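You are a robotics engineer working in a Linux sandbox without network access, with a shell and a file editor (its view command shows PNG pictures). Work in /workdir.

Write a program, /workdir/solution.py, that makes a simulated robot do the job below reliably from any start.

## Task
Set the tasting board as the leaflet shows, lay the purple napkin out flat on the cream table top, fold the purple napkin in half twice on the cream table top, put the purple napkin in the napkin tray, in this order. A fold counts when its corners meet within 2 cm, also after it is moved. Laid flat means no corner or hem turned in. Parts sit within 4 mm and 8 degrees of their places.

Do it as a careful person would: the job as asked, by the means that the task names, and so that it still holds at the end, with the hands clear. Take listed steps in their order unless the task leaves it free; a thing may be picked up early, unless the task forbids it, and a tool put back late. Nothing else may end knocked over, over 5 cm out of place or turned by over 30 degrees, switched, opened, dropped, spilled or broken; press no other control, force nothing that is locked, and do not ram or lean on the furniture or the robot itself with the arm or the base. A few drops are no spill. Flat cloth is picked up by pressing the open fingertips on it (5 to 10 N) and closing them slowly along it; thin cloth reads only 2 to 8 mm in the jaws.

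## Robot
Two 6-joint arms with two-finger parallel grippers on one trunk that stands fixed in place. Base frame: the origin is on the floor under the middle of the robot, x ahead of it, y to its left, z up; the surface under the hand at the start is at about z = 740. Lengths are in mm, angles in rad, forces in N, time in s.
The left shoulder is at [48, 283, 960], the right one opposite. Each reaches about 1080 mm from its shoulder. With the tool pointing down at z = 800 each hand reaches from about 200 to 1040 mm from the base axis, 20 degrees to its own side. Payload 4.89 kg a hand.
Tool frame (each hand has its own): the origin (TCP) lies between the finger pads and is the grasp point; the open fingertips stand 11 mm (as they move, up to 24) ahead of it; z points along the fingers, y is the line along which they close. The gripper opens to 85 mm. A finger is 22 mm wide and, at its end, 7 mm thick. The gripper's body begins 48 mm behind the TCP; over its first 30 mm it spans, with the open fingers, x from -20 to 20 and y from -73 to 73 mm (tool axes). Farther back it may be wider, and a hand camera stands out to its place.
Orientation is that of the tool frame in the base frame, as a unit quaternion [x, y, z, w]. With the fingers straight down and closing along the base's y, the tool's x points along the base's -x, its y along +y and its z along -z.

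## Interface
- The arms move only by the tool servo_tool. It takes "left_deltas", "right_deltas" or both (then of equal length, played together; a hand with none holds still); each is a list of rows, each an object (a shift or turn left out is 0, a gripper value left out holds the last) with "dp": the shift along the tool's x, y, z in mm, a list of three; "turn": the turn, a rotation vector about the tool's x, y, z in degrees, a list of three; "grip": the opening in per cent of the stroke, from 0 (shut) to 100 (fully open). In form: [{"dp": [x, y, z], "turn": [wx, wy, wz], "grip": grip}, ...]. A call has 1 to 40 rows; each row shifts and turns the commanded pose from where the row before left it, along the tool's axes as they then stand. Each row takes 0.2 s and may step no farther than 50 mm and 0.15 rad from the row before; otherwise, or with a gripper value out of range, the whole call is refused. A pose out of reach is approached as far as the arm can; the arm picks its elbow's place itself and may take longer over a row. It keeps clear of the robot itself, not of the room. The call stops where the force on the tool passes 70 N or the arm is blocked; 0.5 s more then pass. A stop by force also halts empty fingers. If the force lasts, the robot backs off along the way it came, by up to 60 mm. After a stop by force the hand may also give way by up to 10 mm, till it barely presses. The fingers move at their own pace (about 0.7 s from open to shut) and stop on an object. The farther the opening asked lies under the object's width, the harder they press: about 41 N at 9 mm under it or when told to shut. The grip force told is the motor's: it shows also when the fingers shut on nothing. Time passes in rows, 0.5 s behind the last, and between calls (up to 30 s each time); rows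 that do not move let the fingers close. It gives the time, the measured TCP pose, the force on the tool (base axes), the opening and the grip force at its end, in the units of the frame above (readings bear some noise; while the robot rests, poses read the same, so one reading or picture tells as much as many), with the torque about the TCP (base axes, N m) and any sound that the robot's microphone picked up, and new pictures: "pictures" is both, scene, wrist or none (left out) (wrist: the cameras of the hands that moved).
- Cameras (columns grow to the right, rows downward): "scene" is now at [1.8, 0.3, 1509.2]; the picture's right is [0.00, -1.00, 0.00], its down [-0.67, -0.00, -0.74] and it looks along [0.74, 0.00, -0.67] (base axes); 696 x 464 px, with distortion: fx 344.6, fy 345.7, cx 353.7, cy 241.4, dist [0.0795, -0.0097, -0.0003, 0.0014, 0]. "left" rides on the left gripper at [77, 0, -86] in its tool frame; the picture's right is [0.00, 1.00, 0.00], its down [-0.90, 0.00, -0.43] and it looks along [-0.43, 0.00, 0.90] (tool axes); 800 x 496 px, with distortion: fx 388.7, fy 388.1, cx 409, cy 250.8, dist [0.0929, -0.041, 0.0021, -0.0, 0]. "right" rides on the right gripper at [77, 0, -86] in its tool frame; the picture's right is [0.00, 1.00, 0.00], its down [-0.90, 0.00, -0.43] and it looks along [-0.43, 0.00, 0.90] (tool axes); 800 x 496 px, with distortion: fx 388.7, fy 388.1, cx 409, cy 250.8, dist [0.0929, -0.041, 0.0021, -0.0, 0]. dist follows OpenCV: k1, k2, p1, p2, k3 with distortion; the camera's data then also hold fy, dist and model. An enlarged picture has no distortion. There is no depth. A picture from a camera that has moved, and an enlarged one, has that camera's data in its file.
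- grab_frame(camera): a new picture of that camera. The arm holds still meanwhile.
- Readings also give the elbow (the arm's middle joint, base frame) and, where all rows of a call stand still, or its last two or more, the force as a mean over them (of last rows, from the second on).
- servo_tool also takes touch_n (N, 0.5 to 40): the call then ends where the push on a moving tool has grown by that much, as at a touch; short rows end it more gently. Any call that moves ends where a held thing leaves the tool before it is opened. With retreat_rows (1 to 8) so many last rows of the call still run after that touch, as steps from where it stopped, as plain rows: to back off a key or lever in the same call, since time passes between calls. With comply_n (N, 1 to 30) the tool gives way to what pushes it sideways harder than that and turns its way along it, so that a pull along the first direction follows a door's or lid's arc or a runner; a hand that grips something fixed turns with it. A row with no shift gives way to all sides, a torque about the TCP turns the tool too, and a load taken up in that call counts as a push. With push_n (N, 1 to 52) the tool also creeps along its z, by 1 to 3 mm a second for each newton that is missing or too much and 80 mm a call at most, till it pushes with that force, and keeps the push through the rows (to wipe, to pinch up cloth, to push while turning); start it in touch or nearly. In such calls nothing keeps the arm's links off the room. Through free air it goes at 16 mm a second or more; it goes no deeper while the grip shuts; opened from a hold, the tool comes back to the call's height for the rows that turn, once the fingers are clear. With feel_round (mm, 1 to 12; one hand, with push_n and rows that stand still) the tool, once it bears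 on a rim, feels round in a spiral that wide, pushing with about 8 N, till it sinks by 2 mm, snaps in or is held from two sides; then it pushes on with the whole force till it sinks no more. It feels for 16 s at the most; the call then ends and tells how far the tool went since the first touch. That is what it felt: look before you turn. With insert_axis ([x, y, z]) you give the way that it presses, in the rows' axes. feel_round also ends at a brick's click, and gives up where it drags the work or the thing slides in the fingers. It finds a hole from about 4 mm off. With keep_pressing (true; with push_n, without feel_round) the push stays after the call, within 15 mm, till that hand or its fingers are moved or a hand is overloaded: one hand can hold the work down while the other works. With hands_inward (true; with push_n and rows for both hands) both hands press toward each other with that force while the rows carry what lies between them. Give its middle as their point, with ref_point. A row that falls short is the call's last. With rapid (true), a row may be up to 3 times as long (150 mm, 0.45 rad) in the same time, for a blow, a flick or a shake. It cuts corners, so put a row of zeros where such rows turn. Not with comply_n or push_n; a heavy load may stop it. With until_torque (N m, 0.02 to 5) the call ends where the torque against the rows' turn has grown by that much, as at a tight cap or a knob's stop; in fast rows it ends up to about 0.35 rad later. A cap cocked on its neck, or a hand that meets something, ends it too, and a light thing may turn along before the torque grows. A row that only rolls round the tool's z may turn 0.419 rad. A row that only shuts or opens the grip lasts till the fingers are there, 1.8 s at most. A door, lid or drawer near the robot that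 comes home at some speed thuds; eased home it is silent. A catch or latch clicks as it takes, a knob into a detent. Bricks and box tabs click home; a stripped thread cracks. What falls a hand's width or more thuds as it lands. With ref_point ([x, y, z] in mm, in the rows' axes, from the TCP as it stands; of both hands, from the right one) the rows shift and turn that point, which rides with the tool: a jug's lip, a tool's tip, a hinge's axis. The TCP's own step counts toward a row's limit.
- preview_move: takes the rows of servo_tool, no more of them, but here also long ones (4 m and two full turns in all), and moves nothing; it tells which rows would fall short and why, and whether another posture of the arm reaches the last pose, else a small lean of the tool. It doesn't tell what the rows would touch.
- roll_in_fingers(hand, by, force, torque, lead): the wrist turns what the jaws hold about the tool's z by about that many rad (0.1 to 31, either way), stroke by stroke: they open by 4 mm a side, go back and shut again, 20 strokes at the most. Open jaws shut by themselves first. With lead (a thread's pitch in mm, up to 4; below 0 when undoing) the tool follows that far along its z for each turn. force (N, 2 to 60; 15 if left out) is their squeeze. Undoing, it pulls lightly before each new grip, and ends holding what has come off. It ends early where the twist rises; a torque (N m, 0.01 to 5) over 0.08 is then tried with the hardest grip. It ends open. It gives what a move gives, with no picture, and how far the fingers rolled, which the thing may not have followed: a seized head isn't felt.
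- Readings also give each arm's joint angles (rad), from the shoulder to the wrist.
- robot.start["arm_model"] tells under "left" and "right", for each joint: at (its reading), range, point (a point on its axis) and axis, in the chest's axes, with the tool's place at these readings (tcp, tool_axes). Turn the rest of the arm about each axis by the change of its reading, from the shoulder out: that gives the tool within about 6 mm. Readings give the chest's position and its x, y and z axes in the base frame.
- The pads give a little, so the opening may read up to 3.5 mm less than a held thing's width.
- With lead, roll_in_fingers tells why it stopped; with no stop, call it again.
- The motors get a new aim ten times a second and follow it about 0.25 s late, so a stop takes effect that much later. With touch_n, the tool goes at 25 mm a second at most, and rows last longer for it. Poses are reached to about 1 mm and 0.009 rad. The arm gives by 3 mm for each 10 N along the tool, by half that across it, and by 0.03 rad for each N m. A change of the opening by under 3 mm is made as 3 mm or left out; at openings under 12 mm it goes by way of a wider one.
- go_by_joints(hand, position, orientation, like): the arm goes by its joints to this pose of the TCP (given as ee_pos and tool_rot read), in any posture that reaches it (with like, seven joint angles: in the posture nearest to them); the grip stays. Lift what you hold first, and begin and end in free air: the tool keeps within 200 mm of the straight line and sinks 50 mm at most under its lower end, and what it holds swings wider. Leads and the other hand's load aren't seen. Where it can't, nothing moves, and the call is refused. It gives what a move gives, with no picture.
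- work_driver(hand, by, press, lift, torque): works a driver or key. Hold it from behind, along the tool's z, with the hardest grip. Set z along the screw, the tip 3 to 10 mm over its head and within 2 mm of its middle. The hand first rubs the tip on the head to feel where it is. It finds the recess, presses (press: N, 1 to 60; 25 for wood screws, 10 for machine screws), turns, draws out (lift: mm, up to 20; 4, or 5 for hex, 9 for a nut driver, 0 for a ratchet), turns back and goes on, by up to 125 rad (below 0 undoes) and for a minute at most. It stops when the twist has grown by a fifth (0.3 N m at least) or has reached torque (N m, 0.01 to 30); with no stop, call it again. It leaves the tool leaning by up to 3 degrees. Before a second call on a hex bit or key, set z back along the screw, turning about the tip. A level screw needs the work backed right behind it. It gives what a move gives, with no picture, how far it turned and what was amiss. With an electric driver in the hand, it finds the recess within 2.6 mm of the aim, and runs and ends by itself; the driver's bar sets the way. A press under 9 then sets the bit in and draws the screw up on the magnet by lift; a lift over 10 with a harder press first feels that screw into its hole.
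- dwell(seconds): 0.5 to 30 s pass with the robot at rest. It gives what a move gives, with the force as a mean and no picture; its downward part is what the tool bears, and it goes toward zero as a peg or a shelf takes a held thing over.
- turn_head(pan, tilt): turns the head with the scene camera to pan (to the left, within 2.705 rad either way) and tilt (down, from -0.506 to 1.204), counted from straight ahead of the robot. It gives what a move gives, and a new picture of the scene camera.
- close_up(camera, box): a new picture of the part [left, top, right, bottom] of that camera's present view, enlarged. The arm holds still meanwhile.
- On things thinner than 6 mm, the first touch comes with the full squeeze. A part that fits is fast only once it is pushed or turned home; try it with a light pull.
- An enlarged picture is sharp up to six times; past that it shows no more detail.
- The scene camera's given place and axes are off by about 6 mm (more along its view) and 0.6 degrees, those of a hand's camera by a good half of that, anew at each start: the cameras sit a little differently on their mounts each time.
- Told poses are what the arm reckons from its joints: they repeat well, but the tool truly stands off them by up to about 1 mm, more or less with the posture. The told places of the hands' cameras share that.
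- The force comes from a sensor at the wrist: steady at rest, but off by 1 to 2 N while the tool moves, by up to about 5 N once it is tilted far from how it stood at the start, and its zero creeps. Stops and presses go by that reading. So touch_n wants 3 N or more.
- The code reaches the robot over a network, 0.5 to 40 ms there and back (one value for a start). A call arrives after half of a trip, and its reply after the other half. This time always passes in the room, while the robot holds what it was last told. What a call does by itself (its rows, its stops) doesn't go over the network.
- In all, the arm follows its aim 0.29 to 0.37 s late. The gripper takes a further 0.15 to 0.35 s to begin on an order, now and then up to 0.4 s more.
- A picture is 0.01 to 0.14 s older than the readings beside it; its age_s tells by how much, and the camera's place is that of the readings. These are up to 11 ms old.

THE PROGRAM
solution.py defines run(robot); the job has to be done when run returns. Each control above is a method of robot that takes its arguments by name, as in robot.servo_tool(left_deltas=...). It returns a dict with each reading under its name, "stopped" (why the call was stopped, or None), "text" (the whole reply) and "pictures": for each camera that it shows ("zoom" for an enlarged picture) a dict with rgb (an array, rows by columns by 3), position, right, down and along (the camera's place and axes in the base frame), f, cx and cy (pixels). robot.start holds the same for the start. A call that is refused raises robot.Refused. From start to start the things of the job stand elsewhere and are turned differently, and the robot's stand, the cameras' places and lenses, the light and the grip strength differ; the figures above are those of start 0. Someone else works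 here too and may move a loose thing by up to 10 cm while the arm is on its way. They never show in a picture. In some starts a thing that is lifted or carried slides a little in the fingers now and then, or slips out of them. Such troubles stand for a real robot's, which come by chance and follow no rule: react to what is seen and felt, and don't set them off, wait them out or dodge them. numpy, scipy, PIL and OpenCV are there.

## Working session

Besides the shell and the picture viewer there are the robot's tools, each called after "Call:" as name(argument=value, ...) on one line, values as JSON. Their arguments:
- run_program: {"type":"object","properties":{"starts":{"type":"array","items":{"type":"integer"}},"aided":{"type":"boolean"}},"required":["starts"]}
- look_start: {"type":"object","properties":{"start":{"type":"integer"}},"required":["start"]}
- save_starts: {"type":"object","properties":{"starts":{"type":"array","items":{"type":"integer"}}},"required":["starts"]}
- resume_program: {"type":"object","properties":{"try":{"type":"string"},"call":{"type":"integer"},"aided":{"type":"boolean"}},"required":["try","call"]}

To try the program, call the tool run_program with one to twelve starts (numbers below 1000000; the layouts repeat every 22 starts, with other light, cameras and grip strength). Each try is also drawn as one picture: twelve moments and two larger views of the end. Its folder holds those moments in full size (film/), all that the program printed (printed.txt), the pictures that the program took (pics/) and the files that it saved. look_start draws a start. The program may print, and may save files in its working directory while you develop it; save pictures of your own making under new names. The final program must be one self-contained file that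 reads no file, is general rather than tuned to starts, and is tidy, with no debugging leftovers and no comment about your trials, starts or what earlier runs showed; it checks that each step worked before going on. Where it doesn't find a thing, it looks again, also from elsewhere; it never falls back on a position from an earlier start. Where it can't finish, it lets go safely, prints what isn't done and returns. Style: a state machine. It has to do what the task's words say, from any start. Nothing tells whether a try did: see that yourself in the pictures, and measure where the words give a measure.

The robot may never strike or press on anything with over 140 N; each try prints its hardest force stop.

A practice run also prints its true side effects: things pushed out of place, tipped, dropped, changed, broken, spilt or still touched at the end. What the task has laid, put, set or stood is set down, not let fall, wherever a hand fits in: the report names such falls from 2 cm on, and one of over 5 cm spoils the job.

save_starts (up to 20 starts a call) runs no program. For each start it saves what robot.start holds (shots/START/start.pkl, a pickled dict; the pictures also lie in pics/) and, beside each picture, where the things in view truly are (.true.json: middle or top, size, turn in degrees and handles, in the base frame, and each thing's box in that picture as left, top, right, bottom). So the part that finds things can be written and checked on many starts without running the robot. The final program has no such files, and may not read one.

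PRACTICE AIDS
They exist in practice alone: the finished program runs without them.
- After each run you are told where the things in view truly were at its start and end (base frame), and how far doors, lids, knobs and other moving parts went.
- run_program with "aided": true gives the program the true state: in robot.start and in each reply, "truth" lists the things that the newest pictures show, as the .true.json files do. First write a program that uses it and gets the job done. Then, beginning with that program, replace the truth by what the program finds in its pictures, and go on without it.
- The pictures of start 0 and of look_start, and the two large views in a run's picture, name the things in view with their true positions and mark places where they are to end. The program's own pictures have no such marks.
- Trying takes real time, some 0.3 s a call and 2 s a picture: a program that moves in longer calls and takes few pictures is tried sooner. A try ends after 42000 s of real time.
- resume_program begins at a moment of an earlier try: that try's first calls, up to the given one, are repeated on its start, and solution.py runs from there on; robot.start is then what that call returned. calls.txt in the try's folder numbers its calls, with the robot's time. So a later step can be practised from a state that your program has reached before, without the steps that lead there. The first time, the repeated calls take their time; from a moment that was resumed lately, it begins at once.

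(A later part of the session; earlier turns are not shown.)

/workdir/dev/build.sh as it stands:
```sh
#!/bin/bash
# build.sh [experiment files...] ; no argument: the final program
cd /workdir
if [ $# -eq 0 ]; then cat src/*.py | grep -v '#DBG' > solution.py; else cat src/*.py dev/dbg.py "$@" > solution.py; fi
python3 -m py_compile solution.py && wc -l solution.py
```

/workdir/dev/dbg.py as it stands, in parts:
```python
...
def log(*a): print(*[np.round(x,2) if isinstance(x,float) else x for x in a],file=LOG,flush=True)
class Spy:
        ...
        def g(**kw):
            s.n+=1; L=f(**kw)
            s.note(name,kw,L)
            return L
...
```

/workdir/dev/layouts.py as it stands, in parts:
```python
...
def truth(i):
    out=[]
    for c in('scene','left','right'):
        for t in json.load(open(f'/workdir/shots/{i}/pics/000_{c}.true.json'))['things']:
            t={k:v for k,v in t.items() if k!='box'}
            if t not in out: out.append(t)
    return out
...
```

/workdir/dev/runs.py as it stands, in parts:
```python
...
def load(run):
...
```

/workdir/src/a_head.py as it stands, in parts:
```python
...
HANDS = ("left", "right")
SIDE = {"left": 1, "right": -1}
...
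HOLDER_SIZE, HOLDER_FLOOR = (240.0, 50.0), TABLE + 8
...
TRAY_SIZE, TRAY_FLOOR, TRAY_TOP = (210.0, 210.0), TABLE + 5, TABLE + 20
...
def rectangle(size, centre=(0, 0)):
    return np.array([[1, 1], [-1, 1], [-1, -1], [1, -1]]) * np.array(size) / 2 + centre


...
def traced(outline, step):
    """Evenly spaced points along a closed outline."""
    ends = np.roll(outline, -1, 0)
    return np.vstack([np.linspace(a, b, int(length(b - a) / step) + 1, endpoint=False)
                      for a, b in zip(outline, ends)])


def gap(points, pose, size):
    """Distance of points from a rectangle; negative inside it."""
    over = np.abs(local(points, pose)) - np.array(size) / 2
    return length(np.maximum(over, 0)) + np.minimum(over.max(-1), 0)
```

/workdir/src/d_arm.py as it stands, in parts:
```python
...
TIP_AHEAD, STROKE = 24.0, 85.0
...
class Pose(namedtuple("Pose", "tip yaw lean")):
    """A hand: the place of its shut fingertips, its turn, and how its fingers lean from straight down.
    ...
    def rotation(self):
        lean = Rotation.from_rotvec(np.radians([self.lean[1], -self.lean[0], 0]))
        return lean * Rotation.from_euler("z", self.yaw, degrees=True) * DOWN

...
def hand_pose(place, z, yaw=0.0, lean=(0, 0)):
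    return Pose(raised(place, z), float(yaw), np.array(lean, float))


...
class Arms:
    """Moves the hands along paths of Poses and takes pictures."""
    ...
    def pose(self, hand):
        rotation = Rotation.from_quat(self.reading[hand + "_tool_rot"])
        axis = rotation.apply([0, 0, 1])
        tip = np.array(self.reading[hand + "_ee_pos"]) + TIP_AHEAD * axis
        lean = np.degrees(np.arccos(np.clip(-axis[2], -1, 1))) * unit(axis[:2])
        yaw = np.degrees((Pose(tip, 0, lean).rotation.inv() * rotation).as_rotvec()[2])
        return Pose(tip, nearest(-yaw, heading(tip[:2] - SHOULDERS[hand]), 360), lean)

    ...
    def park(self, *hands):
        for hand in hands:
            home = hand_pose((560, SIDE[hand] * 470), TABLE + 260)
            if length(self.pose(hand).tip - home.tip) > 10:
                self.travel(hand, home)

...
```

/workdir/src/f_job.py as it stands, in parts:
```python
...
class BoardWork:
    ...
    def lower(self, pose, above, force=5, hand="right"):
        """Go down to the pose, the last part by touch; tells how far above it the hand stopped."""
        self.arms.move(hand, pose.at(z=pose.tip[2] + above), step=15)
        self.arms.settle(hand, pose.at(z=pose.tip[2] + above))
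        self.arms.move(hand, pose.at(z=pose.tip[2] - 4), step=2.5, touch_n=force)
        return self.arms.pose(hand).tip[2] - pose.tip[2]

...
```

```bash
cd /workdir; ls runs | tail -30; cat dev/t_cloth.py dev/t_close.py dev/t_heap.py dev/x1.py dev/sheet.py dev/layouts.py; python3 - <<'E'
import json
d=json.load(open('/workdir/shots/0/pics/000_scene.true.json'))
for t in (d if isinstance(d,list) else d.get('things',d)): print(t)
E
```

```text
019_start168
019_start191
019_start216
019_start221
019_start24
019_start254
019_start271
019_start47
019_start70
019_start94
020_start105
020_start127
020_start149
020_start17
020_start171
020_start193
020_start215
020_start39
020_start61
020_start83
021_start105
021_start127
021_start149
021_start17
021_start171
021_start193
021_start215
021_start39
021_start61
021_start83
from t_survey import *
exec(open('/workdir/src/c_look.py').read())
def ortho(v,c,half=190,k=1.0,z=742):
    u=np.arange(half,-half,-1/k); P=raised(np.stack(np.meshgrid(c[0]+u,c[1]+u,indexing='ij'),-1),z)
    return np.uint8(np.clip(cv2.remap(v.rgb,np.float32(v.pixels(P)),None,cv2.INTER_LINEAR)[...,::-1]*280,0,255)),(lambda p:tuple(np.int32(np.round((half-(np.array(p[:2])-c[:2]))[::-1]*k)).tolist()))
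def nap(r): return [t for t in r['truth'] if t['name']=='purple napkin'][0]
def heaps():
    for run in RUNS:
        L=load(run); views,M,T=survey_views(L); S=[r for h in HANDS for r in [r for r in L[3:] if r['cam']==h][:4]]
        n=[nap(r) for r in S if any(t['name']=='purple napkin' for t in r['truth'])][0]; c=np.array(n['centre'])
        yield run,min(views,key=lambda v:length(v.origin[:2]-c[:2]+[95,0])),n
def sheet(ims,cols,name='a'):
    ims=ims+[ims[0]*0]*(-len(ims)%cols); cv2.imwrite('/workdir/pics/%s.png'%name,np.vstack([np.hstack(ims[i:i+cols]) for i in range(0,len(ims),cols)]))
if __name__=='__main__':
    ims=[]
    for run,v,n in heaps():
        c=np.array(n['centre']); im,P=ortho(v,c-[15,0,0],155,1.3); o=cloth_outline(v,c)
        for p in o[::4]: cv2.circle(im,P(p),0,(0,255,255),-1)
        for k,q in enumerate(n['own_corners']): cv2.circle(im,P(q),5,(0,255,0),1); cv2.putText(im,'%d:%d'%(k,q[2]-740),P(q),0,.45,(0,120,0),1)
        cv2.putText(im,'%s L%d'%(run[9:],int(run[9:])%22),(3,18),0,.6,(0,0,0),2); ims.append(im)
    sheet(ims,5)
from t_survey import *
ST={'board':[],'sign':[],'cup':[],'hold':[]}
for run in RUNS:
    L=load(run); views,M,T=survey_views(L); tb=np.r_[[t['top'] for t in T if t['name']=='cream table top'][0][:2],0]; LG.clear()
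    o=[]
    for r in L[14:]:
        if r['cam'] not in HANDS: continue
        h=r['cam']; R=rot(r); tip=np.array(r[h+'_ee_pos'])+24*R.apply([0,0,1]); w=r[h+'_grip_width']
        if tip[2]>950: continue
        v=View(pic(r['file']),R.apply(M[h])); T=r['truth']; P=lambda t:np.r_[t['centre'][:2],t['yaw']].astype(float)
        B=[P(t) for t in T if t['name']=='tasting board']; H=[P(t) for t in T if t['name']=='sign holder']
        C=[t for t in T if t['name']=='tasting cup']; S=[t for t in T if t['name']=='name sign']
        pert=np.array([3,-3,1.]); tool=lambda e:np.r_[(R.inv().apply([*e[:2],0]))[:2],e[2:]]
        near=[t for t in C if length(P(t)[:2]-tip[:2])<15 and t['centre'][2]<760]
        if w>80 and near:
            for t in S: v.hide(placed(sign_shape(t['foot_top_z'][0]),P(t)))
            res=[(c,find_cup([v],c,tb)) for c in COLOURS]; res=[(c,p) for c,p in res if p is not None and length(p-P(near[0])[:2])<12]
            e=errv(T,'tasting cup',res[0][1]) if res else None; o.append('C%s%s'%([c[0] for c,p in res],e))
            if res: ST['cup'].append(tool(e))
        elif w>80 and H and gap(tip,H[0],HOLDER_SIZE)<30 and abs(tip[2]-870)<5:
            ho=fit_holder([v],H[0]+pert); res=[] if ho is None else [find_sign([v],c,ho) for c in COLOURS]; res=[p for p in res if p is not None and length(p[:2]-tip[:2])<35]
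            e=errv(T,'name sign',res[0],180) if res else None; o.append('S%s'%e+LG[0][5:])
            if res: ST['sign'].append(tool(e))
        elif B:
            for t in S: v.hide(placed(sign_shape(t['foot_top_z'][0]),P(t)))
            for t in C:
                if t['centre'][2]>765: v.hide(placed(cup_shape(t['foot_top_z'][0]),P(t)))
            b=fit_board([v],B[0]+pert); e=errv(T,'tasting board',b); o.append('B%d%s'%(w,e)+LG[0][5:])
            if b is not None: ST['board' if w>80 else 'hold'].append(np.r_[tool(e),w])
        LG.clear()
    print(run[4:],*o,flush=True)
for k,v in ST.items(): print(k,len(v),np.round(np.mean(v,0),2).tolist(),np.round(np.std(v,0),2).tolist())
from t_survey import *
def ortho(v,c,half=190,k=1.0,z=742):
    u=np.arange(half,-half,-1/k); P=raised(np.stack(np.meshgrid(c[0]+u,c[1]+u,indexing='ij'),-1),z)
    return np.uint8(np.clip(cv2.remap(v.rgb,np.float32(v.pixels(P)),None,cv2.INTER_LINEAR)[...,::-1]*260,0,255)),(lambda p:tuple(np.int32(np.round((half-(np.array(p[:2])-c[:2]))[::-1]*k)).tolist()))
if __name__=='__main__':
  ims=[]
  for i in range(20):
    S=pickle.load(open(f'/workdir/shots/{i}/start.pkl','rb')); import layouts; T=layouts.truth(i); n=[t for t in T if t['name']=='purple napkin'][0]
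    best=None
    for cam in('left','scene'):
        v=View(S['pictures'][cam]); px=v.pixels(np.array(n['own_corners']))
        if (px>5).all() and (px<[795,490]).all() and v.visible(px[None]).all(): break
    im,P=ortho(v,np.array(n['centre']),190,1.0)
    for k,c in enumerate(n['own_corners']): cv2.circle(im,P(c),5,(0,255,0),1); cv2.putText(im,'%d:%d'%(k,c[2]-740),P(c),0,.45,(0,120,0),1)
    cv2.putText(im,'%d %s'%(i,cam[0]),(3,18),0,.6,(0,0,0),2); ims.append(im)
  cv2.imwrite('../pics/a.png',np.vstack([np.hstack(ims[i:i+5]) for i in range(0,20,5)]))

# ---- experiment: truth in place of the finders
MEM={}
def keep(name,views):
    return [t for t in MEM.get(name,[])]
_note=Spy.note
def note(s,name,kw,L):
    _note(s,name,kw,L)
    for t in L.get('truth') or []:
        if 'centre' not in t or t['name']=='purple napkin': continue
        M=MEM.setdefault(t['name'],[]); near=[m for m in M if t['name'] not in('tasting cup','name sign') or length(np.array(m['centre'])-t['centre'])<20]
        for m in near: M.remove(m)
        M.append(t)
    for t in L.get('truth') or []:
        if t['name']=='cream table top': MEM['table']=[t]
Spy.note=note
def one(name): return trpose(MEM[name][-1]) if MEM.get(name) else None
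_ft=find_table
def find_table(views):
    t=_ft(views); log('table',t); return np.r_[MEM['table'][0]['top'][:2],0] if 'table' in MEM else t
def find_tray(v,t): return one('napkin tray')
def find_board(v,t): return one('tasting board')
def fit_board(v,p): return one('tasting board')
def find_holder(v,t,b):
    h=one('sign holder')
    if h is None:
        S=np.array([trpose(t) for t in MEM['name sign']]); h=S.mean(0)
    return h
def fit_holder(v,p): return one('sign holder') if MEM.get('sign holder') else p
def find_sign(views,colour,holder):
    want=placed(({'blue':-90,'yellow':-30,'red':30,'green':90}[colour],0),holder)
    return trpose(min(MEM['name sign'],key=lambda t:length(np.array(t['centre'][:2])-want)))
def find_cup(views,colour,table,taken=()):
    C=[np.array(t['centre'][:2],float) for t in (MEM['tasting cup'] if len(views)>1 else tr('tasting cup'))]
    sc=[np.maximum(evidence(views,colour,raised(np.vstack([circle(r,c) for r in(16,19,22,25)]),774)[None]),0).mean() for c in C]
    return C[int(np.argmax(sc))]
def read_plan(v,c): return [['red','green','blue','yellow']]*2
_fp=find_plan
def find_plan(v):
    c=_fp(v); log('plan',c is not None and c.tolist()); return c if c is not None else np.array([[200,200],[400,200],[400,260],[200,260]])
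def mount_error(*a): return None
def make_room(self):
    a,s=self.arms,self.scene; c=s.heap.mean(0); a.park('right')
    for dx,z in((-10,230),(60,160)):
        a.travel('left',within_reach('left',hand_pose(c+[dx,0],TABLE+z)),grip=85); v=a.look('left')
        a.enlarged('left',v,v.pixels(raised(s.heap,750)),25)
Job.make_room=make_room
import sys,glob,cv2,numpy as np,os
# sheet.py out cols width files...
out,cols,w=sys.argv[1],int(sys.argv[2]),int(sys.argv[3])
ims=[]
for f in sys.argv[4:]:
    im=cv2.imread(f); h=int(w*0.64)
    s=min(w/im.shape[1],h/im.shape[0]); im=cv2.resize(im,None,fx=s,fy=s,interpolation=cv2.INTER_AREA)
    c=np.zeros((h,w,3),np.uint8); c[:im.shape[0],:im.shape[1]]=im[:h,:w]
    cv2.putText(c,os.path.basename(f)[:-4],(3,14),0,0.5,(0,0,0),3); cv2.putText(c,os.path.basename(f)[:-4],(3,14),0,0.5,(0,255,255),1)
    ims.append(c)
while len(ims)%cols: ims.append(ims[0]*0)
cv2.imwrite(out,np.vstack([np.hstack(ims[i:i+cols]) for i in range(0,len(ims),cols)]))
import json,numpy as np,cv2
def truth(i):
    out=[]
    for c in('scene','left','right'):
        for t in json.load(open(f'/workdir/shots/{i}/pics/000_{c}.true.json'))['things']:
            t={k:v for k,v in t.items() if k!='box'}
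            if t not in out: out.append(t)
    return out
def rect(c,s,yaw):
    a=np.radians(yaw); ex=np.array([np.cos(a),np.sin(a)]); ey=np.array([-ex[1],ex[0]])
    return np.array([np.array(c[:2])+ex*u*s[0]/2+ey*v*s[1]/2 for u,v in((1,1),(1,-1),(-1,-1),(-1,1))])
if __name__=='__main__':
    ims=[]
    for i in range(20):
        im=np.full((200,480,3),255,np.uint8); P=lambda p:np.int32(np.round(np.stack([(800-np.asarray(p)[...,1])*0.3,(1180-np.asarray(p)[...,0])*0.3],-1)))
        for t in truth(i):
            if t['name']=='tasting cup': cv2.circle(im,tuple(P(t['centre']).tolist()),7,(0,0,255),-1)
            elif 'corners' in t:
                cv2.polylines(im,[P(t['corners'])],True,(160,0,160),1)
            else: cv2.polylines(im,[P(rect(t.get('centre',t.get('top')),t['size'],t['yaw']))],True,(0,0,0),1)
        for s in(420,-420):
            cv2.circle(im,tuple(P([60,s]).tolist()),int(905*.3),(0,180,0),1); cv2.circle(im,tuple(P([60,s]).tolist()),int(1045*.3),(255,180,0),1)
        cv2.putText(im,str(i),(2,20),0,.7,(0,0,0),2); ims.append(im)
    cv2.imwrite('/workdir/pics/a.png',np.vstack([np.hstack(ims[i:i+4]) for i in range(0,20,4)]))
{'name': 'tasting board', 'centre': [964.0, 82.0, 751.0], 'size': [300.0, 90.0, 22.0], 'yaw': -86.0, 'tilt': 0, 'foot_top_z': [740.0, 762.0], 'box': [289, 211, 376, 234]}
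{'name': 'tasting cup', 'centre': [692.0, -174.0, 759.0], 'size': [48.0, 48.0, 38.0], 'yaw': 87.0, 'tilt': 0, 'foot_top_z': [740.0, 778.0], 'box': [406, 268, 424, 288]}
{'name': 'name sign', 'centre': [779.0, -337.0, 778.0], 'size': [40.0, 5.0, 60.0], 'yaw': -91.0, 'tilt': 0, 'foot_top_z': [748.0, 808.0], 'box': [457, 246, 475, 260]}
{'name': 'tasting cup', 'centre': [911.0, -376.0, 759.0], 'size': [48.0, 48.0, 38.0], 'yaw': 99.0, 'tilt': 0, 'foot_top_z': [740.0, 778.0], 'box': [460, 223, 475, 239]}
{'name': 'name sign', 'centre': [778.0, -397.0, 778.0], 'size': [40.0, 5.0, 60.0], 'yaw': -91.0, 'tilt': 0, 'foot_top_z': [748.0, 808.0], 'box': [476, 246, 495, 260]}
{'name': 'tasting cup', 'centre': [782.0, -113.0, 759.0], 'size': [48.0, 48.0, 38.0], 'yaw': -113.0, 'tilt': 0, 'foot_top_z': [740.0, 778.0], 'box': [384, 247, 400, 266]}
{'name': 'name sign', 'centre': [781.0, -217.0, 778.0], 'size': [40.0, 5.0, 60.0], 'yaw': -91.0, 'tilt': 0, 'foot_top_z': [748.0, 808.0], 'box': [418, 245, 434, 259]}
{'name': 'tasting cup', 'centre': [672.0, -400.0, 759.0], 'size': [48.0, 48.0, 38.0], 'yaw': -98.0, 'tilt': 0, 'foot_top_z': [740.0, 778.0], 'box': [485, 274, 507, 295]}
{'name': 'name sign', 'centre': [780.0, -277.0, 778.0], 'size': [40.0, 5.0, 60.0], 'yaw': -91.0, 'tilt': 0, 'foot_top_z': [748.0, 808.0], 'box': [437, 245, 454, 259]}
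{'name': 'purple napkin', 'centre': [735.0, 0.0, 759.0], 'corners': [[776.0, -88.0, 757.0], [820.0, 37.0, 741.0], [683.0, 93.0, 741.0], [618.0, -38.0, 741.0]], 'top_z': 805.0, 'own_corners': [[830.0, 10.0, 741.0], [753.0, -41.0, 741.0], [618.0, -38.0, 741.0], [683.0, 93.0, 741.0]], 'lies_open': 0.25, 'box': [324, 249, 384, 302]}
{'name': 'cream table top', 'top': [860.0, 0.0, 740.0], 'size': [1320.0, 560.0], 'yaw': -90.0}
{'name': 'napkin tray', 'top': [733.0, 373.0, 745.0], 'size': [200.0, 200.0], 'yaw': -105.0}
{'name': 'napkin tray', 'centre': [733.0, 373.0, 750.0], 'size': [210.0, 210.0, 20.0], 'yaw': -105.0, 'tilt': 0, 'foot_top_z': [740.0, 760.0], 'box': [179, 239, 279, 305]}
{'name': 'sign holder', 'centre': [780.0, -307.0, 748.0], 'size': [240.0, 50.0, 16.0], 'yaw': -91.0, 'tilt': 0, 'foot_top_z': [740.0, 756.0], 'box': [414, 254, 495, 269]}
```

View /workdir/start0/pics/000_scene.png

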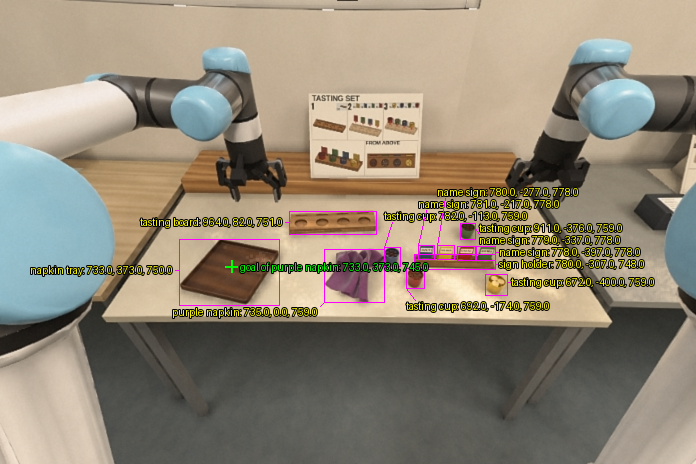

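```bash
cd /workdir/dev; cat t_survey.py; time python3 t_cloth.py
```

```text
from runs import *
exec(open('/workdir/src/e_plan.py').read()); exec(open('/workdir/src/f_job.py').read())
import runs
LG=[]
def log(*a): LG.append(' '.join('%.2f/%d'%(x.support,x.count) if isinstance(x,Fit) else '%.2f'%x if isinstance(x,(float,np.floating)) else str(x)[:5] for x in a))
runs.log=log
def survey_views(L):
    views=[]; M={}
    for h in HANDS:
        S=[r for r in L[3:] if r['cam']==h][:4]
        e=mount_error([View(pic(r['file'])) for r in S],rot(S[-1]),S[-1][h+'_grip_width']); M[h]=np.zeros(3) if e is None else e
        views+=[View(pic(r['file']),rot(r).apply(M[h])) for r in S]
    return views,M,S[-1]['truth']
if __name__=='__main__':
  for run in RUNS:
    L=load(run); t0=time.process_time(); views,M,T=survey_views(L)
    s=Scene(None); miss=s.take_stock(views)
    tt=[t['top'] for t in T if t['name']=='cream table top']
    print(run,miss,'tab',s.table[:2]-tt[0][:2],'B',errv(T,'tasting board',s.board),'T',errv(T,'napkin tray',s.tray,90),'H',errv(T,'sign holder',s.holder,180),round(time.process_time()-t0,1))
    print('    S',*[errv(T,'name sign',p,180) for p in s.signs.values()],'C',*[errv(T,'tasting cup',p) for p in s.cups.values()],flush=True); print('     ',*LG); LG.clear()
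real	0m11.902s
user	0m11.718s
sys	0m0.518s
```

View /workdir/pics/a.png

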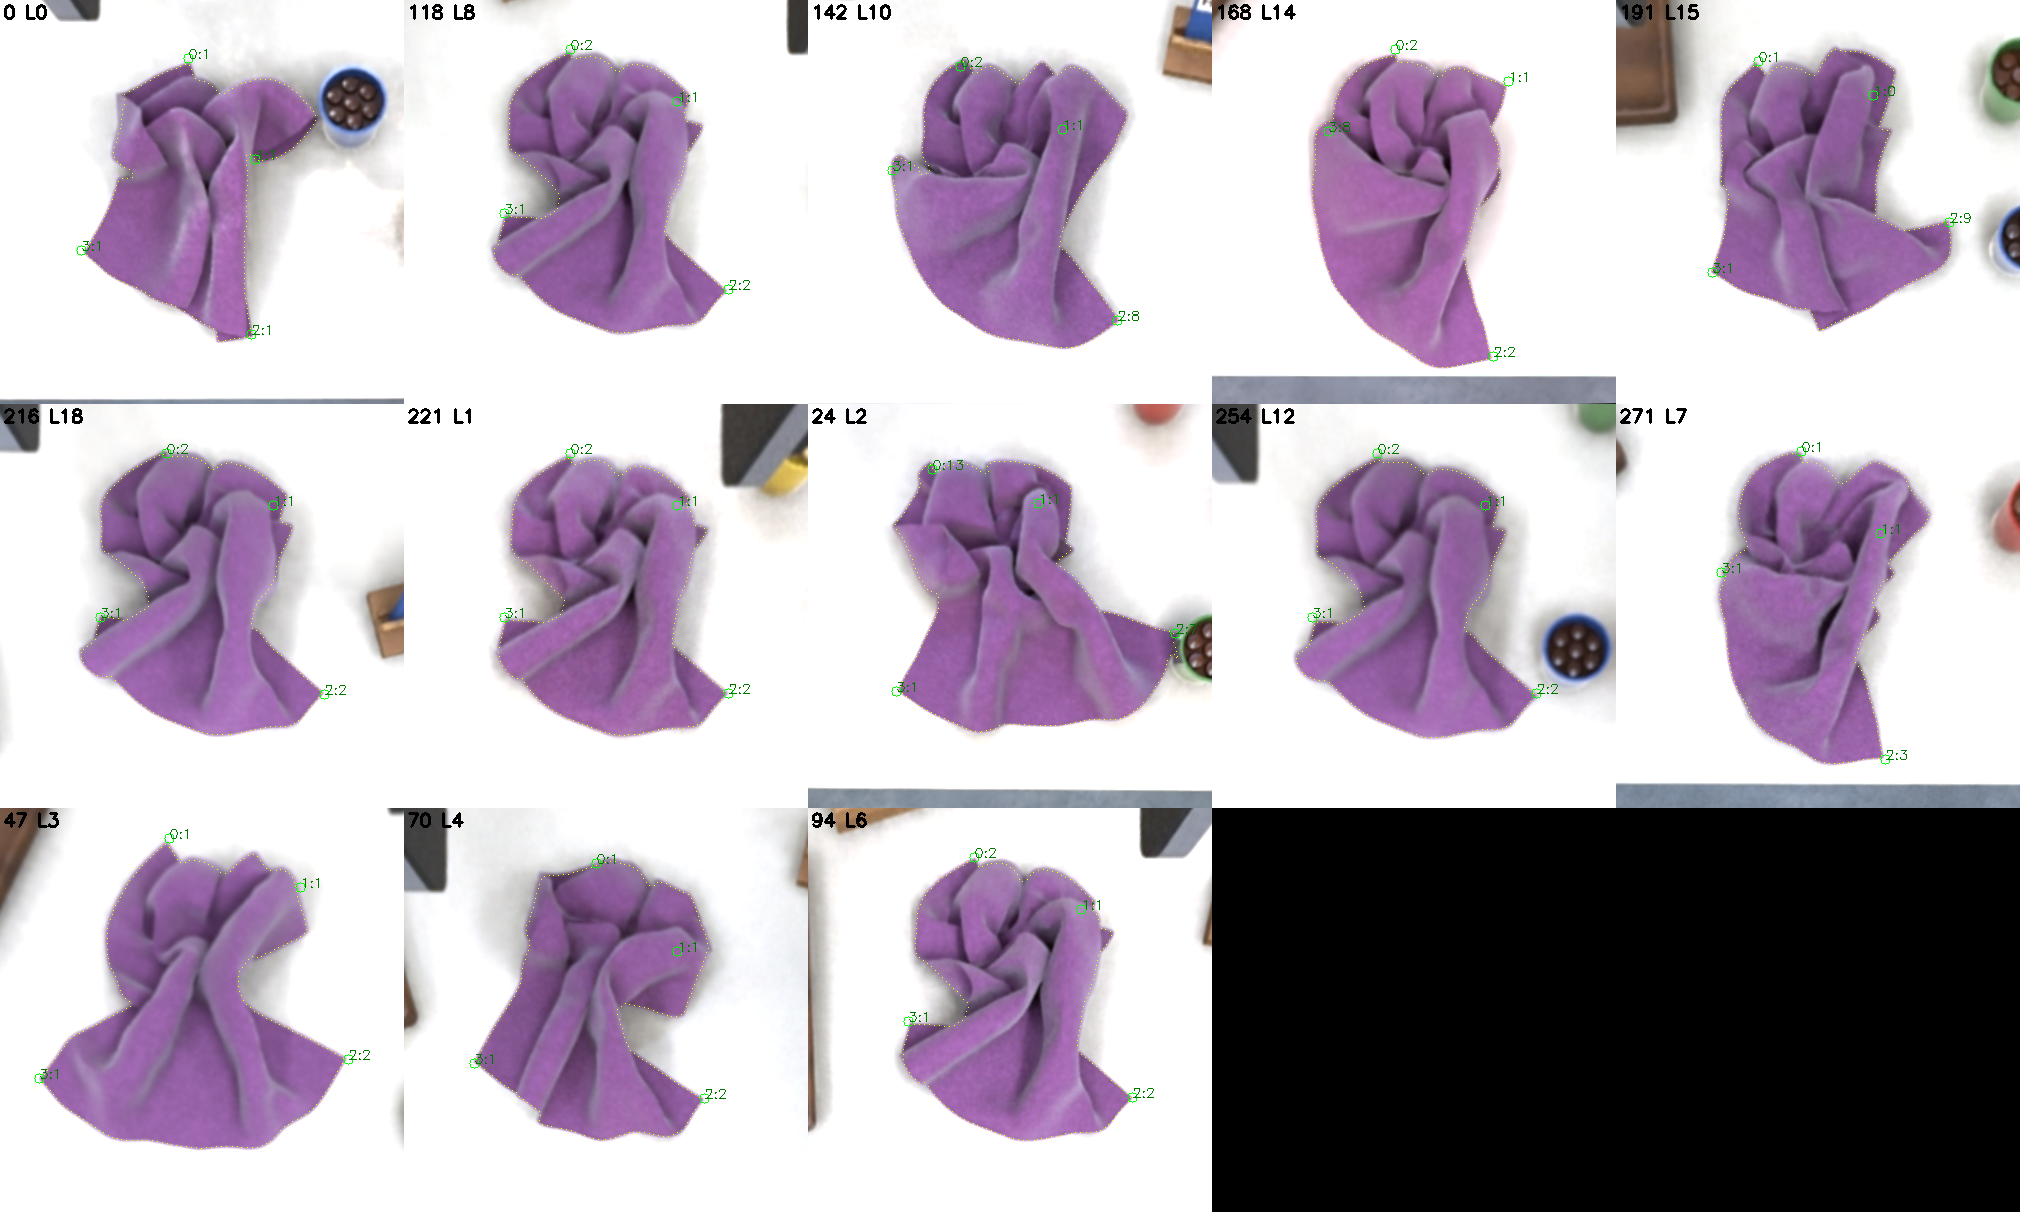

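```bash
cd /workdir/runs; for d in 021_*; do echo $d $(head -c 150 $d/printed.txt); done; grep -h "reach\|clear of" 021_start17/log.txt | head -3 | cut -c1-330; for d in $(grep -l "^65" 021_*/printed.txt | cut -d/ -f1); do echo $d; grep "NAP\|DEPTH\|POSE" $d/log.txt | sed -n '8,$p' | cut -c1-150; done
```

```text
021_start105 80 30 10 -15 0 1 2 hang: flat [282, 292, 282] 0.96 w [0.0, 0.0] f1 [-273, 1, -16] [-268, -3, -25] 745.0
021_start127 65 24 8 0 25 2 2 drag: flat [269, 291, 282] 0.95 w [10.5, 1.7] f1 [-13, -3, 16] [9, -6, 2] 757.0 tn 3 [-7, 12, 16] [-4, -10, 0] w [2.1, 2.3] f2 [[-2,
021_start149 88 24 8 -15 25 2 1 hang: flat [283, 292, 283] 0.97 w [0.0, 0.0] f1 [-276, 1, -14] [-279, 0, -20] 745.0
021_start17 80 24 8 -15 0 2 2 hang: flat [281, 285, 268] 0.96 w [0.0, 0.0] f1 [-277, 2, -14] [-277, 2, -19] 745.0
021_start171 88 30 10 0 0 1 2 drag: flat [278, 290, 273] 0.96 w [0.0, 0.0] f1 [-270, -1, -14] [-261, -3, -24] 746.0
021_start193 80 19 0 0 0 2 2 hang: flat [272, 290, 283] 0.95 w [0.0, 0.0] f1 [-285, 1, -10] [-277, -1, -12] 748.0
021_start215 80 27 8 -15 25 2 1 drag: flat [274, 291, 284] 0.95 w [0.0, 0.0] f1 [-275, 3, -15] [-268, -2, -25] 745.0
021_start39 80 24 0 0 25 2 2 drag: flat [281, 291, 277] 0.97 w [0.0, 0.0] f1 [-273, 0, -10] [-272, -2, -24] 747.0
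021_start61 80 19 5 -15 25 1 1 hang: flat [270, 291, 284] 0.96 w [0.0, 0.0] f1 [-287, 1, -8] [-280, -2, -8] 747.0
021_start83 65 19 0 -15 0 2 1 drag: flat [259, 290, 283] 0.93 w [1.6, 1.6] f1 [-7, -1, 12] [6, -1, 0] 755.0 tn 3 [-1, 6, 11] [-2, -5, 0] w [1.9] f2 [[-6, 0, -2],
 #26 t63.3 w478 l[512.8, 172.7, 836.9] F[-0.7, -0.8, 2.0] w38.4 g0 r[498.9, -79.8, 819.0] F[-2.5, 2.0, -2.2] w37.9 g0  left hand out of reach, approached as far as the arm can: row 27 (row 27: joint 4 at its end (1 is at the shoulder); short by 22.0 mm and 0.
 #27 t65.0 w482 l[520.5, 172.1, 815.1] F[-1.2, -0.4, 1.9] w38.4 g0 r[511.3, -79.8, 796.6] F[-3.3, 1.4, -2.4] w37.9 g0  left hand out of reach, approached as far as the arm can: row 5 (row 5: joint 4 at its end (1 is at the shoulder); short by 7.0 mm and 0.017
 #28 t66.8 w487 l[529.9, 171.1, 792.5] F[-1.2, -0.9, 1.6] w31.2 g0 r[524.5, -80.5, 774.9] F[-3.1, 1.9, -2.4] w31.2 g0  left hand out of reach, approached as far as the arm can: row 6 (row 6: joint 4 at its end (1 is at the shoulder); short by 6.0 mm and 0.017
021_start127
   NAP slid [[844, 189, 741], [829, -97, 741], [554, -100, 729], [569, 188, 726]] 0.93 748.0
   NAP f1 held [[843, 189, 741], [829, -97, 741], [542, -87, 756], [568, 186, 735]] 0.93 758.0
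DEPTH left [[-4, 14]]
DEPTH right [[28, -3]]
   NAP f1 over [[849, 189, 741], [826, -95, 741], [740, -95, 838], [770, 177, 816]] 0.5 838.0
DEPTH left [[-9, 4]]
DEPTH right [[27, -3]]
   NAP f1 over [[886, 183, 741], [821, -91, 741], [800, -93, 773], [852, 186, 742]] 0.48 773.0
   NAP fold1 [[887, 186, 741], [823, -92, 741], [832, -98, 743], [874, 183, 757]] 0.5 757.0
POSE [-94, -10] -79.26
   NAP turned [[880, -30, 741], [595, -22, 741], [590, -32, 743], [874, -18, 757]] 0.52 757.0
POSE [-40, 1] -0.6
   NAP turned [[844, -30, 741], [559, -21, 739], [554, -32, 739], [837, -17, 757]] 0.51 757.0
POSE [-4, 0] -0.61
   NAP turned [[842, -30, 741], [558, -21, 739], [554, -31, 739], [835, -18, 757]] 0.51 757.0
POSE [-2, 0] -0.41
   NAP  [[842, -30, 741], [558, -21, 747], [553, -31, 750], [835, -17, 757]] 0.51 757.0
   NAP f2 held [[842, -30, 741], [558, -21, 747], [553, -31, 750], [835, -17, 757]] 0.51 757.0
DEPTH right [[15, -18], [10, -8]]
DEPTH left [[13, -13]]
   NAP f2 over [[842, -30, 741], [759, -18, 832], [759, -28, 835], [835, -17, 757]] 0.28 840.0
DEPTH right [[13, -18], [10, -8]]
DEPTH left [[11, -13]]
   NAP f2 over [[845, -28, 741], [828, -18, 761], [828, -28, 765], [841, -24, 753]] 0.24 769.0
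   NAP fold2 [[846, -30, 741], [846, -21, 750], [855, -27, 746], [845, -28, 747]] 0.27 759.0
   NAP slid [[679, 12, 741], [679, 21, 749], [688, 14, 746], [678, 13, 747]] 0.25 751.0
   NAP p4 [[679, 12, 741], [679, 21, 749], [688, 14, 746], [678, 13, 747]] 0.25 758.0
   NAP hung [[934, 321, 803], [986, 304, 829], [958, 310, 804], [958, 319, 805]] 0.07 955.0
   NAP stow held [[842, 290, 750], [830, 284, 755], [844, 286, 758], [841, 289, 754]] 0.24 781.0
   NAP stow [[835, 290, 750], [822, 284, 755], [837, 286, 758], [834, 289, 753]] 0.26 768.0
021_start83
   NAP f1 held [[852, 188, 741], [834, -98, 741], [563, -98, 747], [565, 191, 745]] 0.95 752.0
DEPTH left [[2, 16]]
DEPTH right [[5, -14]]
   NAP f1 over [[853, 188, 741], [834, -98, 741], [763, -97, 826], [778, 189, 827]] 0.5 831.0
DEPTH left [[3, 16]]
DEPTH right [[6, -13]]
   NAP f1 over [[867, 188, 741], [835, -98, 741], [830, -98, 752], [853, 188, 751]] 0.49 758.0
   NAP fold1 [[871, 188, 741], [836, -98, 741], [842, -99, 741], [864, 187, 753]] 0.5 755.0
POSE [-87, -5] -84.31
   NAP turned [[882, -28, 741], [594, -23, 741], [593, -29, 741], [881, -21, 753]] 0.51 754.0
POSE [-40, 0] -0.3
   NAP turned [[846, -28, 741], [558, -23, 738], [556, -28, 738], [844, -21, 752]] 0.5 754.0
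POSE [-4, 0] -0.2
   NAP turned [[844, -27, 741], [558, -23, 738], [556, -28, 738], [843, -21, 752]] 0.5 754.0
POSE [-2, 0] -0.3
   NAP f2 held [[844, -27, 741], [557, -23, 740], [554, -29, 740], [843, -21, 752]] 0.5 754.0
DEPTH left [[10, -68], [7, -62]]
   NAP f2 over [[844, -27, 741], [781, -18, 825], [787, -24, 828], [843, -21, 752]] 0.28 842.0
DEPTH left [[6, -65], [2, -59]]
   NAP f2 over [[846, -28, 741], [847, -24, 757], [849, -31, 758], [846, -24, 744]] 0.25 764.0
   NAP fold2 [[846, -28, 741], [856, -26, 744], [859, -32, 744], [846, -25, 741]] 0.27 756.0
   NAP slid [[677, 14, 741], [686, 16, 744], [690, 10, 744], [677, 17, 741]] 0.26 753.0
   NAP p4 [[677, 13, 741], [683, 16, 744], [689, 10, 744], [678, 17, 742]] 0.26 760.0
   NAP hung [[941, 303, 813], [977, 312, 812], [966, 305, 805], [966, 311, 810]] 0.07 955.0
   NAP stow held [[835, 283, 746], [840, 291, 751], [845, 285, 751], [837, 291, 747]] 0.24 780.0
   NAP stow [[833, 283, 746], [838, 291, 751], [843, 285, 751], [836, 290, 747]] 0.26 762.0
```

```bash
cd /workdir/dev; python3 - <<'E'
from runs import *
import layouts
for i in range(20):
    T=layouts.truth(i); g=lambda n:[t for t in T if t['name']==n and 'centre' in t]
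    P=lambda t:np.r_[t['centre'][:2],t['yaw']].astype(float)
    yc=[t['top'][1] for t in T if t['name']=='cream table top'][0]
    area=lambda l:traced(rectangle((337,344),(716,l)),10)
    tr=g('napkin tray'); ho=g('sign holder'); n=g('purple napkin')[0]
    hi=max([l for l in range(-300,200,2) if gap(area(l),P(tr[0]),TRAY_SIZE).min()>4 and l<tr[0]['centre'][1]]) if tr else None
    lo=min([l for l in range(-300,300,2) if gap(area(l),P(ho[0]),HOLDER_SIZE).min()>4 and l>ho[0]['centre'][1]+100]) if ho else None
    print(i,'yc',yc,'lane',lo,hi,'nap',n['centre'][:2],'hold',ho and P(ho[0]),'cups',[t['centre'][:2] for t in g('tasting cup') if t['centre'][1]>(hi or 0)-260],'board',[P(t) for t in g('tasting board')])
E
```

```text
0 yc 0.0 lane -10 68 nap [735.0, 0.0] hold [ 780. -307.  -91.] cups [[692.0, -174.0], [782.0, -113.0]] board [array([964.,  82., -86.])]
1 yc 0.0 lane -52 None nap [777.0, 8.0] hold [ 884. -349.  -92.] cups [[648.0, -235.0], [866.0, -125.0]] board [array([1029.,  -21.,  105.])]
2 yc 100.0 lane 104 132 nap [727.0, 98.0] hold [ 890. -192.  -89.] cups [[873.0, -14.0], [673.0, -46.0], [786.0, -93.0]] board [array([1052.,   94.,  -93.])]
3 yc 0.0 lane 28 None nap [746.0, 70.0] hold [ 845. -270.  -86.] cups [[637.0, -111.0], [713.0, -226.0], [752.0, -134.0]] board [array([1030., -213., -118.])]
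4 yc -100.0 lane -2 -68 nap [786.0, -32.0] hold [ 866. -301. -103.] cups [[658.0, -325.0]] board [array([1003., -290.,  -88.])]
5 yc -50.0 lane -98 10 nap [777.0, -42.0] hold [ 880. -396.  -93.] cups [[943.0, -224.0]] board [array([1029.,  -13.,  -79.])]
6 yc 0.0 lane 36 -20 nap [777.0, 8.0] hold [ 812. -263. -102.] cups [[649.0, -273.0]] board [array([987.,  12., 108.])]
7 yc 0.0 lane -30 16 nap [723.0, 50.0] hold [ 837. -326.  -71.] cups [[769.0, -105.0], [655.0, -147.0]] board [array([1024.,   -8.,  -54.])]
8 yc 50.0 lane -2 None nap [777.0, 58.0] hold [ 924. -294.  -61.] cups [[766.0, -132.0], [687.0, -181.0], [766.0, -216.0]] board [array([1014.,   13.,  -69.])]
9 yc 0.0 lane 2 None nap [739.0, 30.0] hold [ 852. -295.  -91.] cups [[746.0, -106.0], [636.0, -205.0]] board [array([1016.,  -36.,  -67.])]
10 yc 100.0 lane None 144 nap [740.0, 140.0] hold [] cups [[692.0, -72.0]] board [array([1023.,  138.,   54.])]
11 yc 50.0 lane None None nap [777.0, 58.0] hold [] cups [[693.0, -167.0], [808.0, -91.0], [717.0, -84.0]] board [array([1008.,  -17.,  -98.])]
12 yc -50.0 lane -58 -14 nap [777.0, -42.0] hold [ 870. -355.  -90.] cups [[705.0, -243.0], [917.0, -185.0], [719.0, -159.0]] board [array([1044., -137.,   77.])]
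13 yc -50.0 lane -72 None nap [777.0, -42.0] hold [ 804. -369.  -88.] cups [[806.0, -200.0], [659.0, -249.0]] board [array([1016.,  -67.,  -96.])]
14 yc 0.0 lane -240 12 nap [717.0, 61.0] hold [ 928. -341.  -85.] cups [[822.0, -194.0], [609.0, -205.0]] board [array([995., -42., -85.])]
15 yc 100.0 lane None 50 nap [744.0, 123.0] hold [] cups [[754.0, -139.0], [809.0, -25.0], [692.0, -32.0], [623.0, -151.0]] board [array([1045.,   36.,   64.])]
16 yc 0.0 lane 18 40 nap [777.0, 8.0] hold [ 869. -279.  -91.] cups [[683.0, -125.0]] board [array([988., -48., -77.])]
17 yc 0.0 lane -46 50 nap [732.0, 56.0] hold [ 867. -345.  -96.] cups [[771.0, -143.0], [661.0, -147.0]] board [array([1011.,  -95.,   77.])]
18 yc -50.0 lane None 198 nap [777.0, -42.0] hold [] cups [] board [array([1002.,  -54.,  -88.])]
19 yc 0.0 lane -132 26 nap [745.0, 53.0] hold [ 916. -294. -101.] cups [[641.0, -87.0], [724.0, -169.0]] board [array([1013.,   81.,   77.])]
```

```bash
cd /workdir; cat > dev/x4.py <<'E'

def run(robot):
    a=Arms(robot); a.park(*HANDS); shown=0
    def rows(h,path):
        now=a.pose(h); out=[]
        for b in path:
            sh=b.tip-now.tip-TIP_AHEAD*(b.axis-now.axis)
            out.append({'dp':now.rotation.inv().apply(sh).tolist(),'turn':np.degrees((now.rotation.inv()*b.rotation).as_rotvec()).tolist()}); now=b
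        return out
    for h in HANDS:
        for th in(55,60,65,70):
            res=[]
            for y in range(-150,351,50):
                y*=SIDE[h]; c=np.array([np.cos(np.radians(th)),0,np.sin(np.radians(th))])
                P=lambda x,z,w:Pose(np.array([x,y,z])+c*w/2,-SIDE[h]*90.,np.array([th,0.]))
                path=[hand_pose((600,y),860,-SIDE[h]*90),P(560,830,38),P(530,770,38),P(535,708,38),P(566,708,38),P(566,744,0)]
                r=robot.preview_move(**{h+'_deltas':rows(h,path)}); t=r['text']; log(h,th,y,t)
                bad='short' in t and 'no row' not in t.lower()
                if shown<2 and (shown==0 or t!=first): print(t[:400]); shown+=1; first=t
                res.append('%d:%s'%(y,len(t)))
            print(h,th,*res)
E
dev/build.sh dev/x4.py
```

```text
1335 solution.py
```

Call:
run_program(starts=[17])

```text
start 17: the program ran to its end; ended at 5 s after 90 calls; force stops 0; side effects: none; picture: runs/022_start17/film.png
truly, at the start (base frame, mm): tasting board middle [1011.0, -95.0, 751.0], turned 77.0 degrees; tasting cup middle [771.0, -143.0, 759.0], turned 41.0 degrees; name sign middle [864.0, -375.0, 778.0], turned -96.0 degrees; tasting cup middle [661.0, -147.0, 759.0], turned -89.0 degrees; name sign middle [858.0, -434.0, 778.0], turned -96.0 degrees; tasting cup middle [695.0, -418.0, 759.0], turned -67.0 degrees; name sign middle [876.0, -255.0, 778.0], turned -96.0 degrees; tasting cup middle [656.0, -278.0, 759.0], turned 145.0 degrees; name sign middle [870.0, -315.0, 778.0], turned -96.0 degrees; purple napkin middle [732.0, 56.0, 756.0], its own corners [[836.0, 76.0, 741.0], [828.0, -16.0, 741.0], [683.0, -28.0, 742.0], [718.0, 160.0, 741.0]], 35% lying open; cream table top top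 [860.0, 0.0, 740.0], turned -90.0 degrees; napkin tray top [768.0, 345.0, 745.0], turned -82.0 degrees; sign holder middle [867.0, -345.0, 748.0], turned -96.0 degrees; napkin tray middle [768.0, 345.0, 750.0], turned -82.0 degrees
truly, at the end (base frame, mm): tasting board middle [1011.0, -95.0, 751.0], turned 77.0 degrees; tasting cup middle [771.0, -143.0, 759.0], turned 41.0 degrees; name sign middle [864.0, -375.0, 778.0], turned -96.0 degrees; tasting cup middle [661.0, -147.0, 759.0], turned -89.0 degrees; name sign middle [858.0, -434.0, 778.0], turned -96.0 degrees; tasting cup middle [695.0, -418.0, 759.0], turned -67.0 degrees; name sign middle [876.0, -255.0, 778.0], turned -96.0 degrees; tasting cup middle [656.0, -278.0, 759.0], turned 145.0 degrees; name sign middle [870.0, -315.0, 778.0], turned -96.0 degrees; purple napkin middle [732.0, 56.0, 756.0], its own corners [[836.0, 76.0, 741.0], [828.0, -16.0, 741.0], [683.0, -28.0, 742.0], [718.0, 160.0, 741.0]], 35% lying open; cream table top top [860.0, 0.0, 740.0], turned -90.0 degrees; napkin tray top [768.0, 345.0, 745.0], turned -82.0 degrees; napkin tray middle [768.0, 345.0, 750.0], turned -82.0 degrees; sign holder middle [867.0, -345.0, 748.0], turned -96.0 degrees
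every row is in reach
left 55 -150:21 -100:21 -50:21 0:21 50:21 100:21 150:21 200:21 250:21 300:21 350:21
left hand would fall short: row 4 (row 4: the arm would meet the robot's body; short by 47.0 mm and 0.0 rad; another posture of the arm reaches the last pose)
left 60 -150:21 -100:21 -50:21 0:21 50:21 100:21 150:21 200:21 250:21 300:21 350:158
left 65 -150:21 -100:21 -50:21 0:21 50:21 100:21 150:21 200:21 250:21 300:166 350:173
left 70 -150:21 -100:21 -50:21 0:21 50:21 100:21 150:21 200:21 250:167 300:173 350:173
right 55 150:21 100:21 50:21 0:21 -50:21 -100:21 -150:21 -200:21 -250:21 -300:21 -350:21
right 60 150:21 100:21 50:21 0:21 -50:21 -100:21 -150:21 -200:21 -250:21 -300:21 -350:159
right 65 150:21 100:21 50:21 0:21 -50:21 -100:21 -150:21 -200:21 -250:21 -300:167 -350:174
right 70 150:21 100:21 50:21 0:21 -50:21 -100:21 -150:21 -200:21 -250:168 -300:174 -350:174
```

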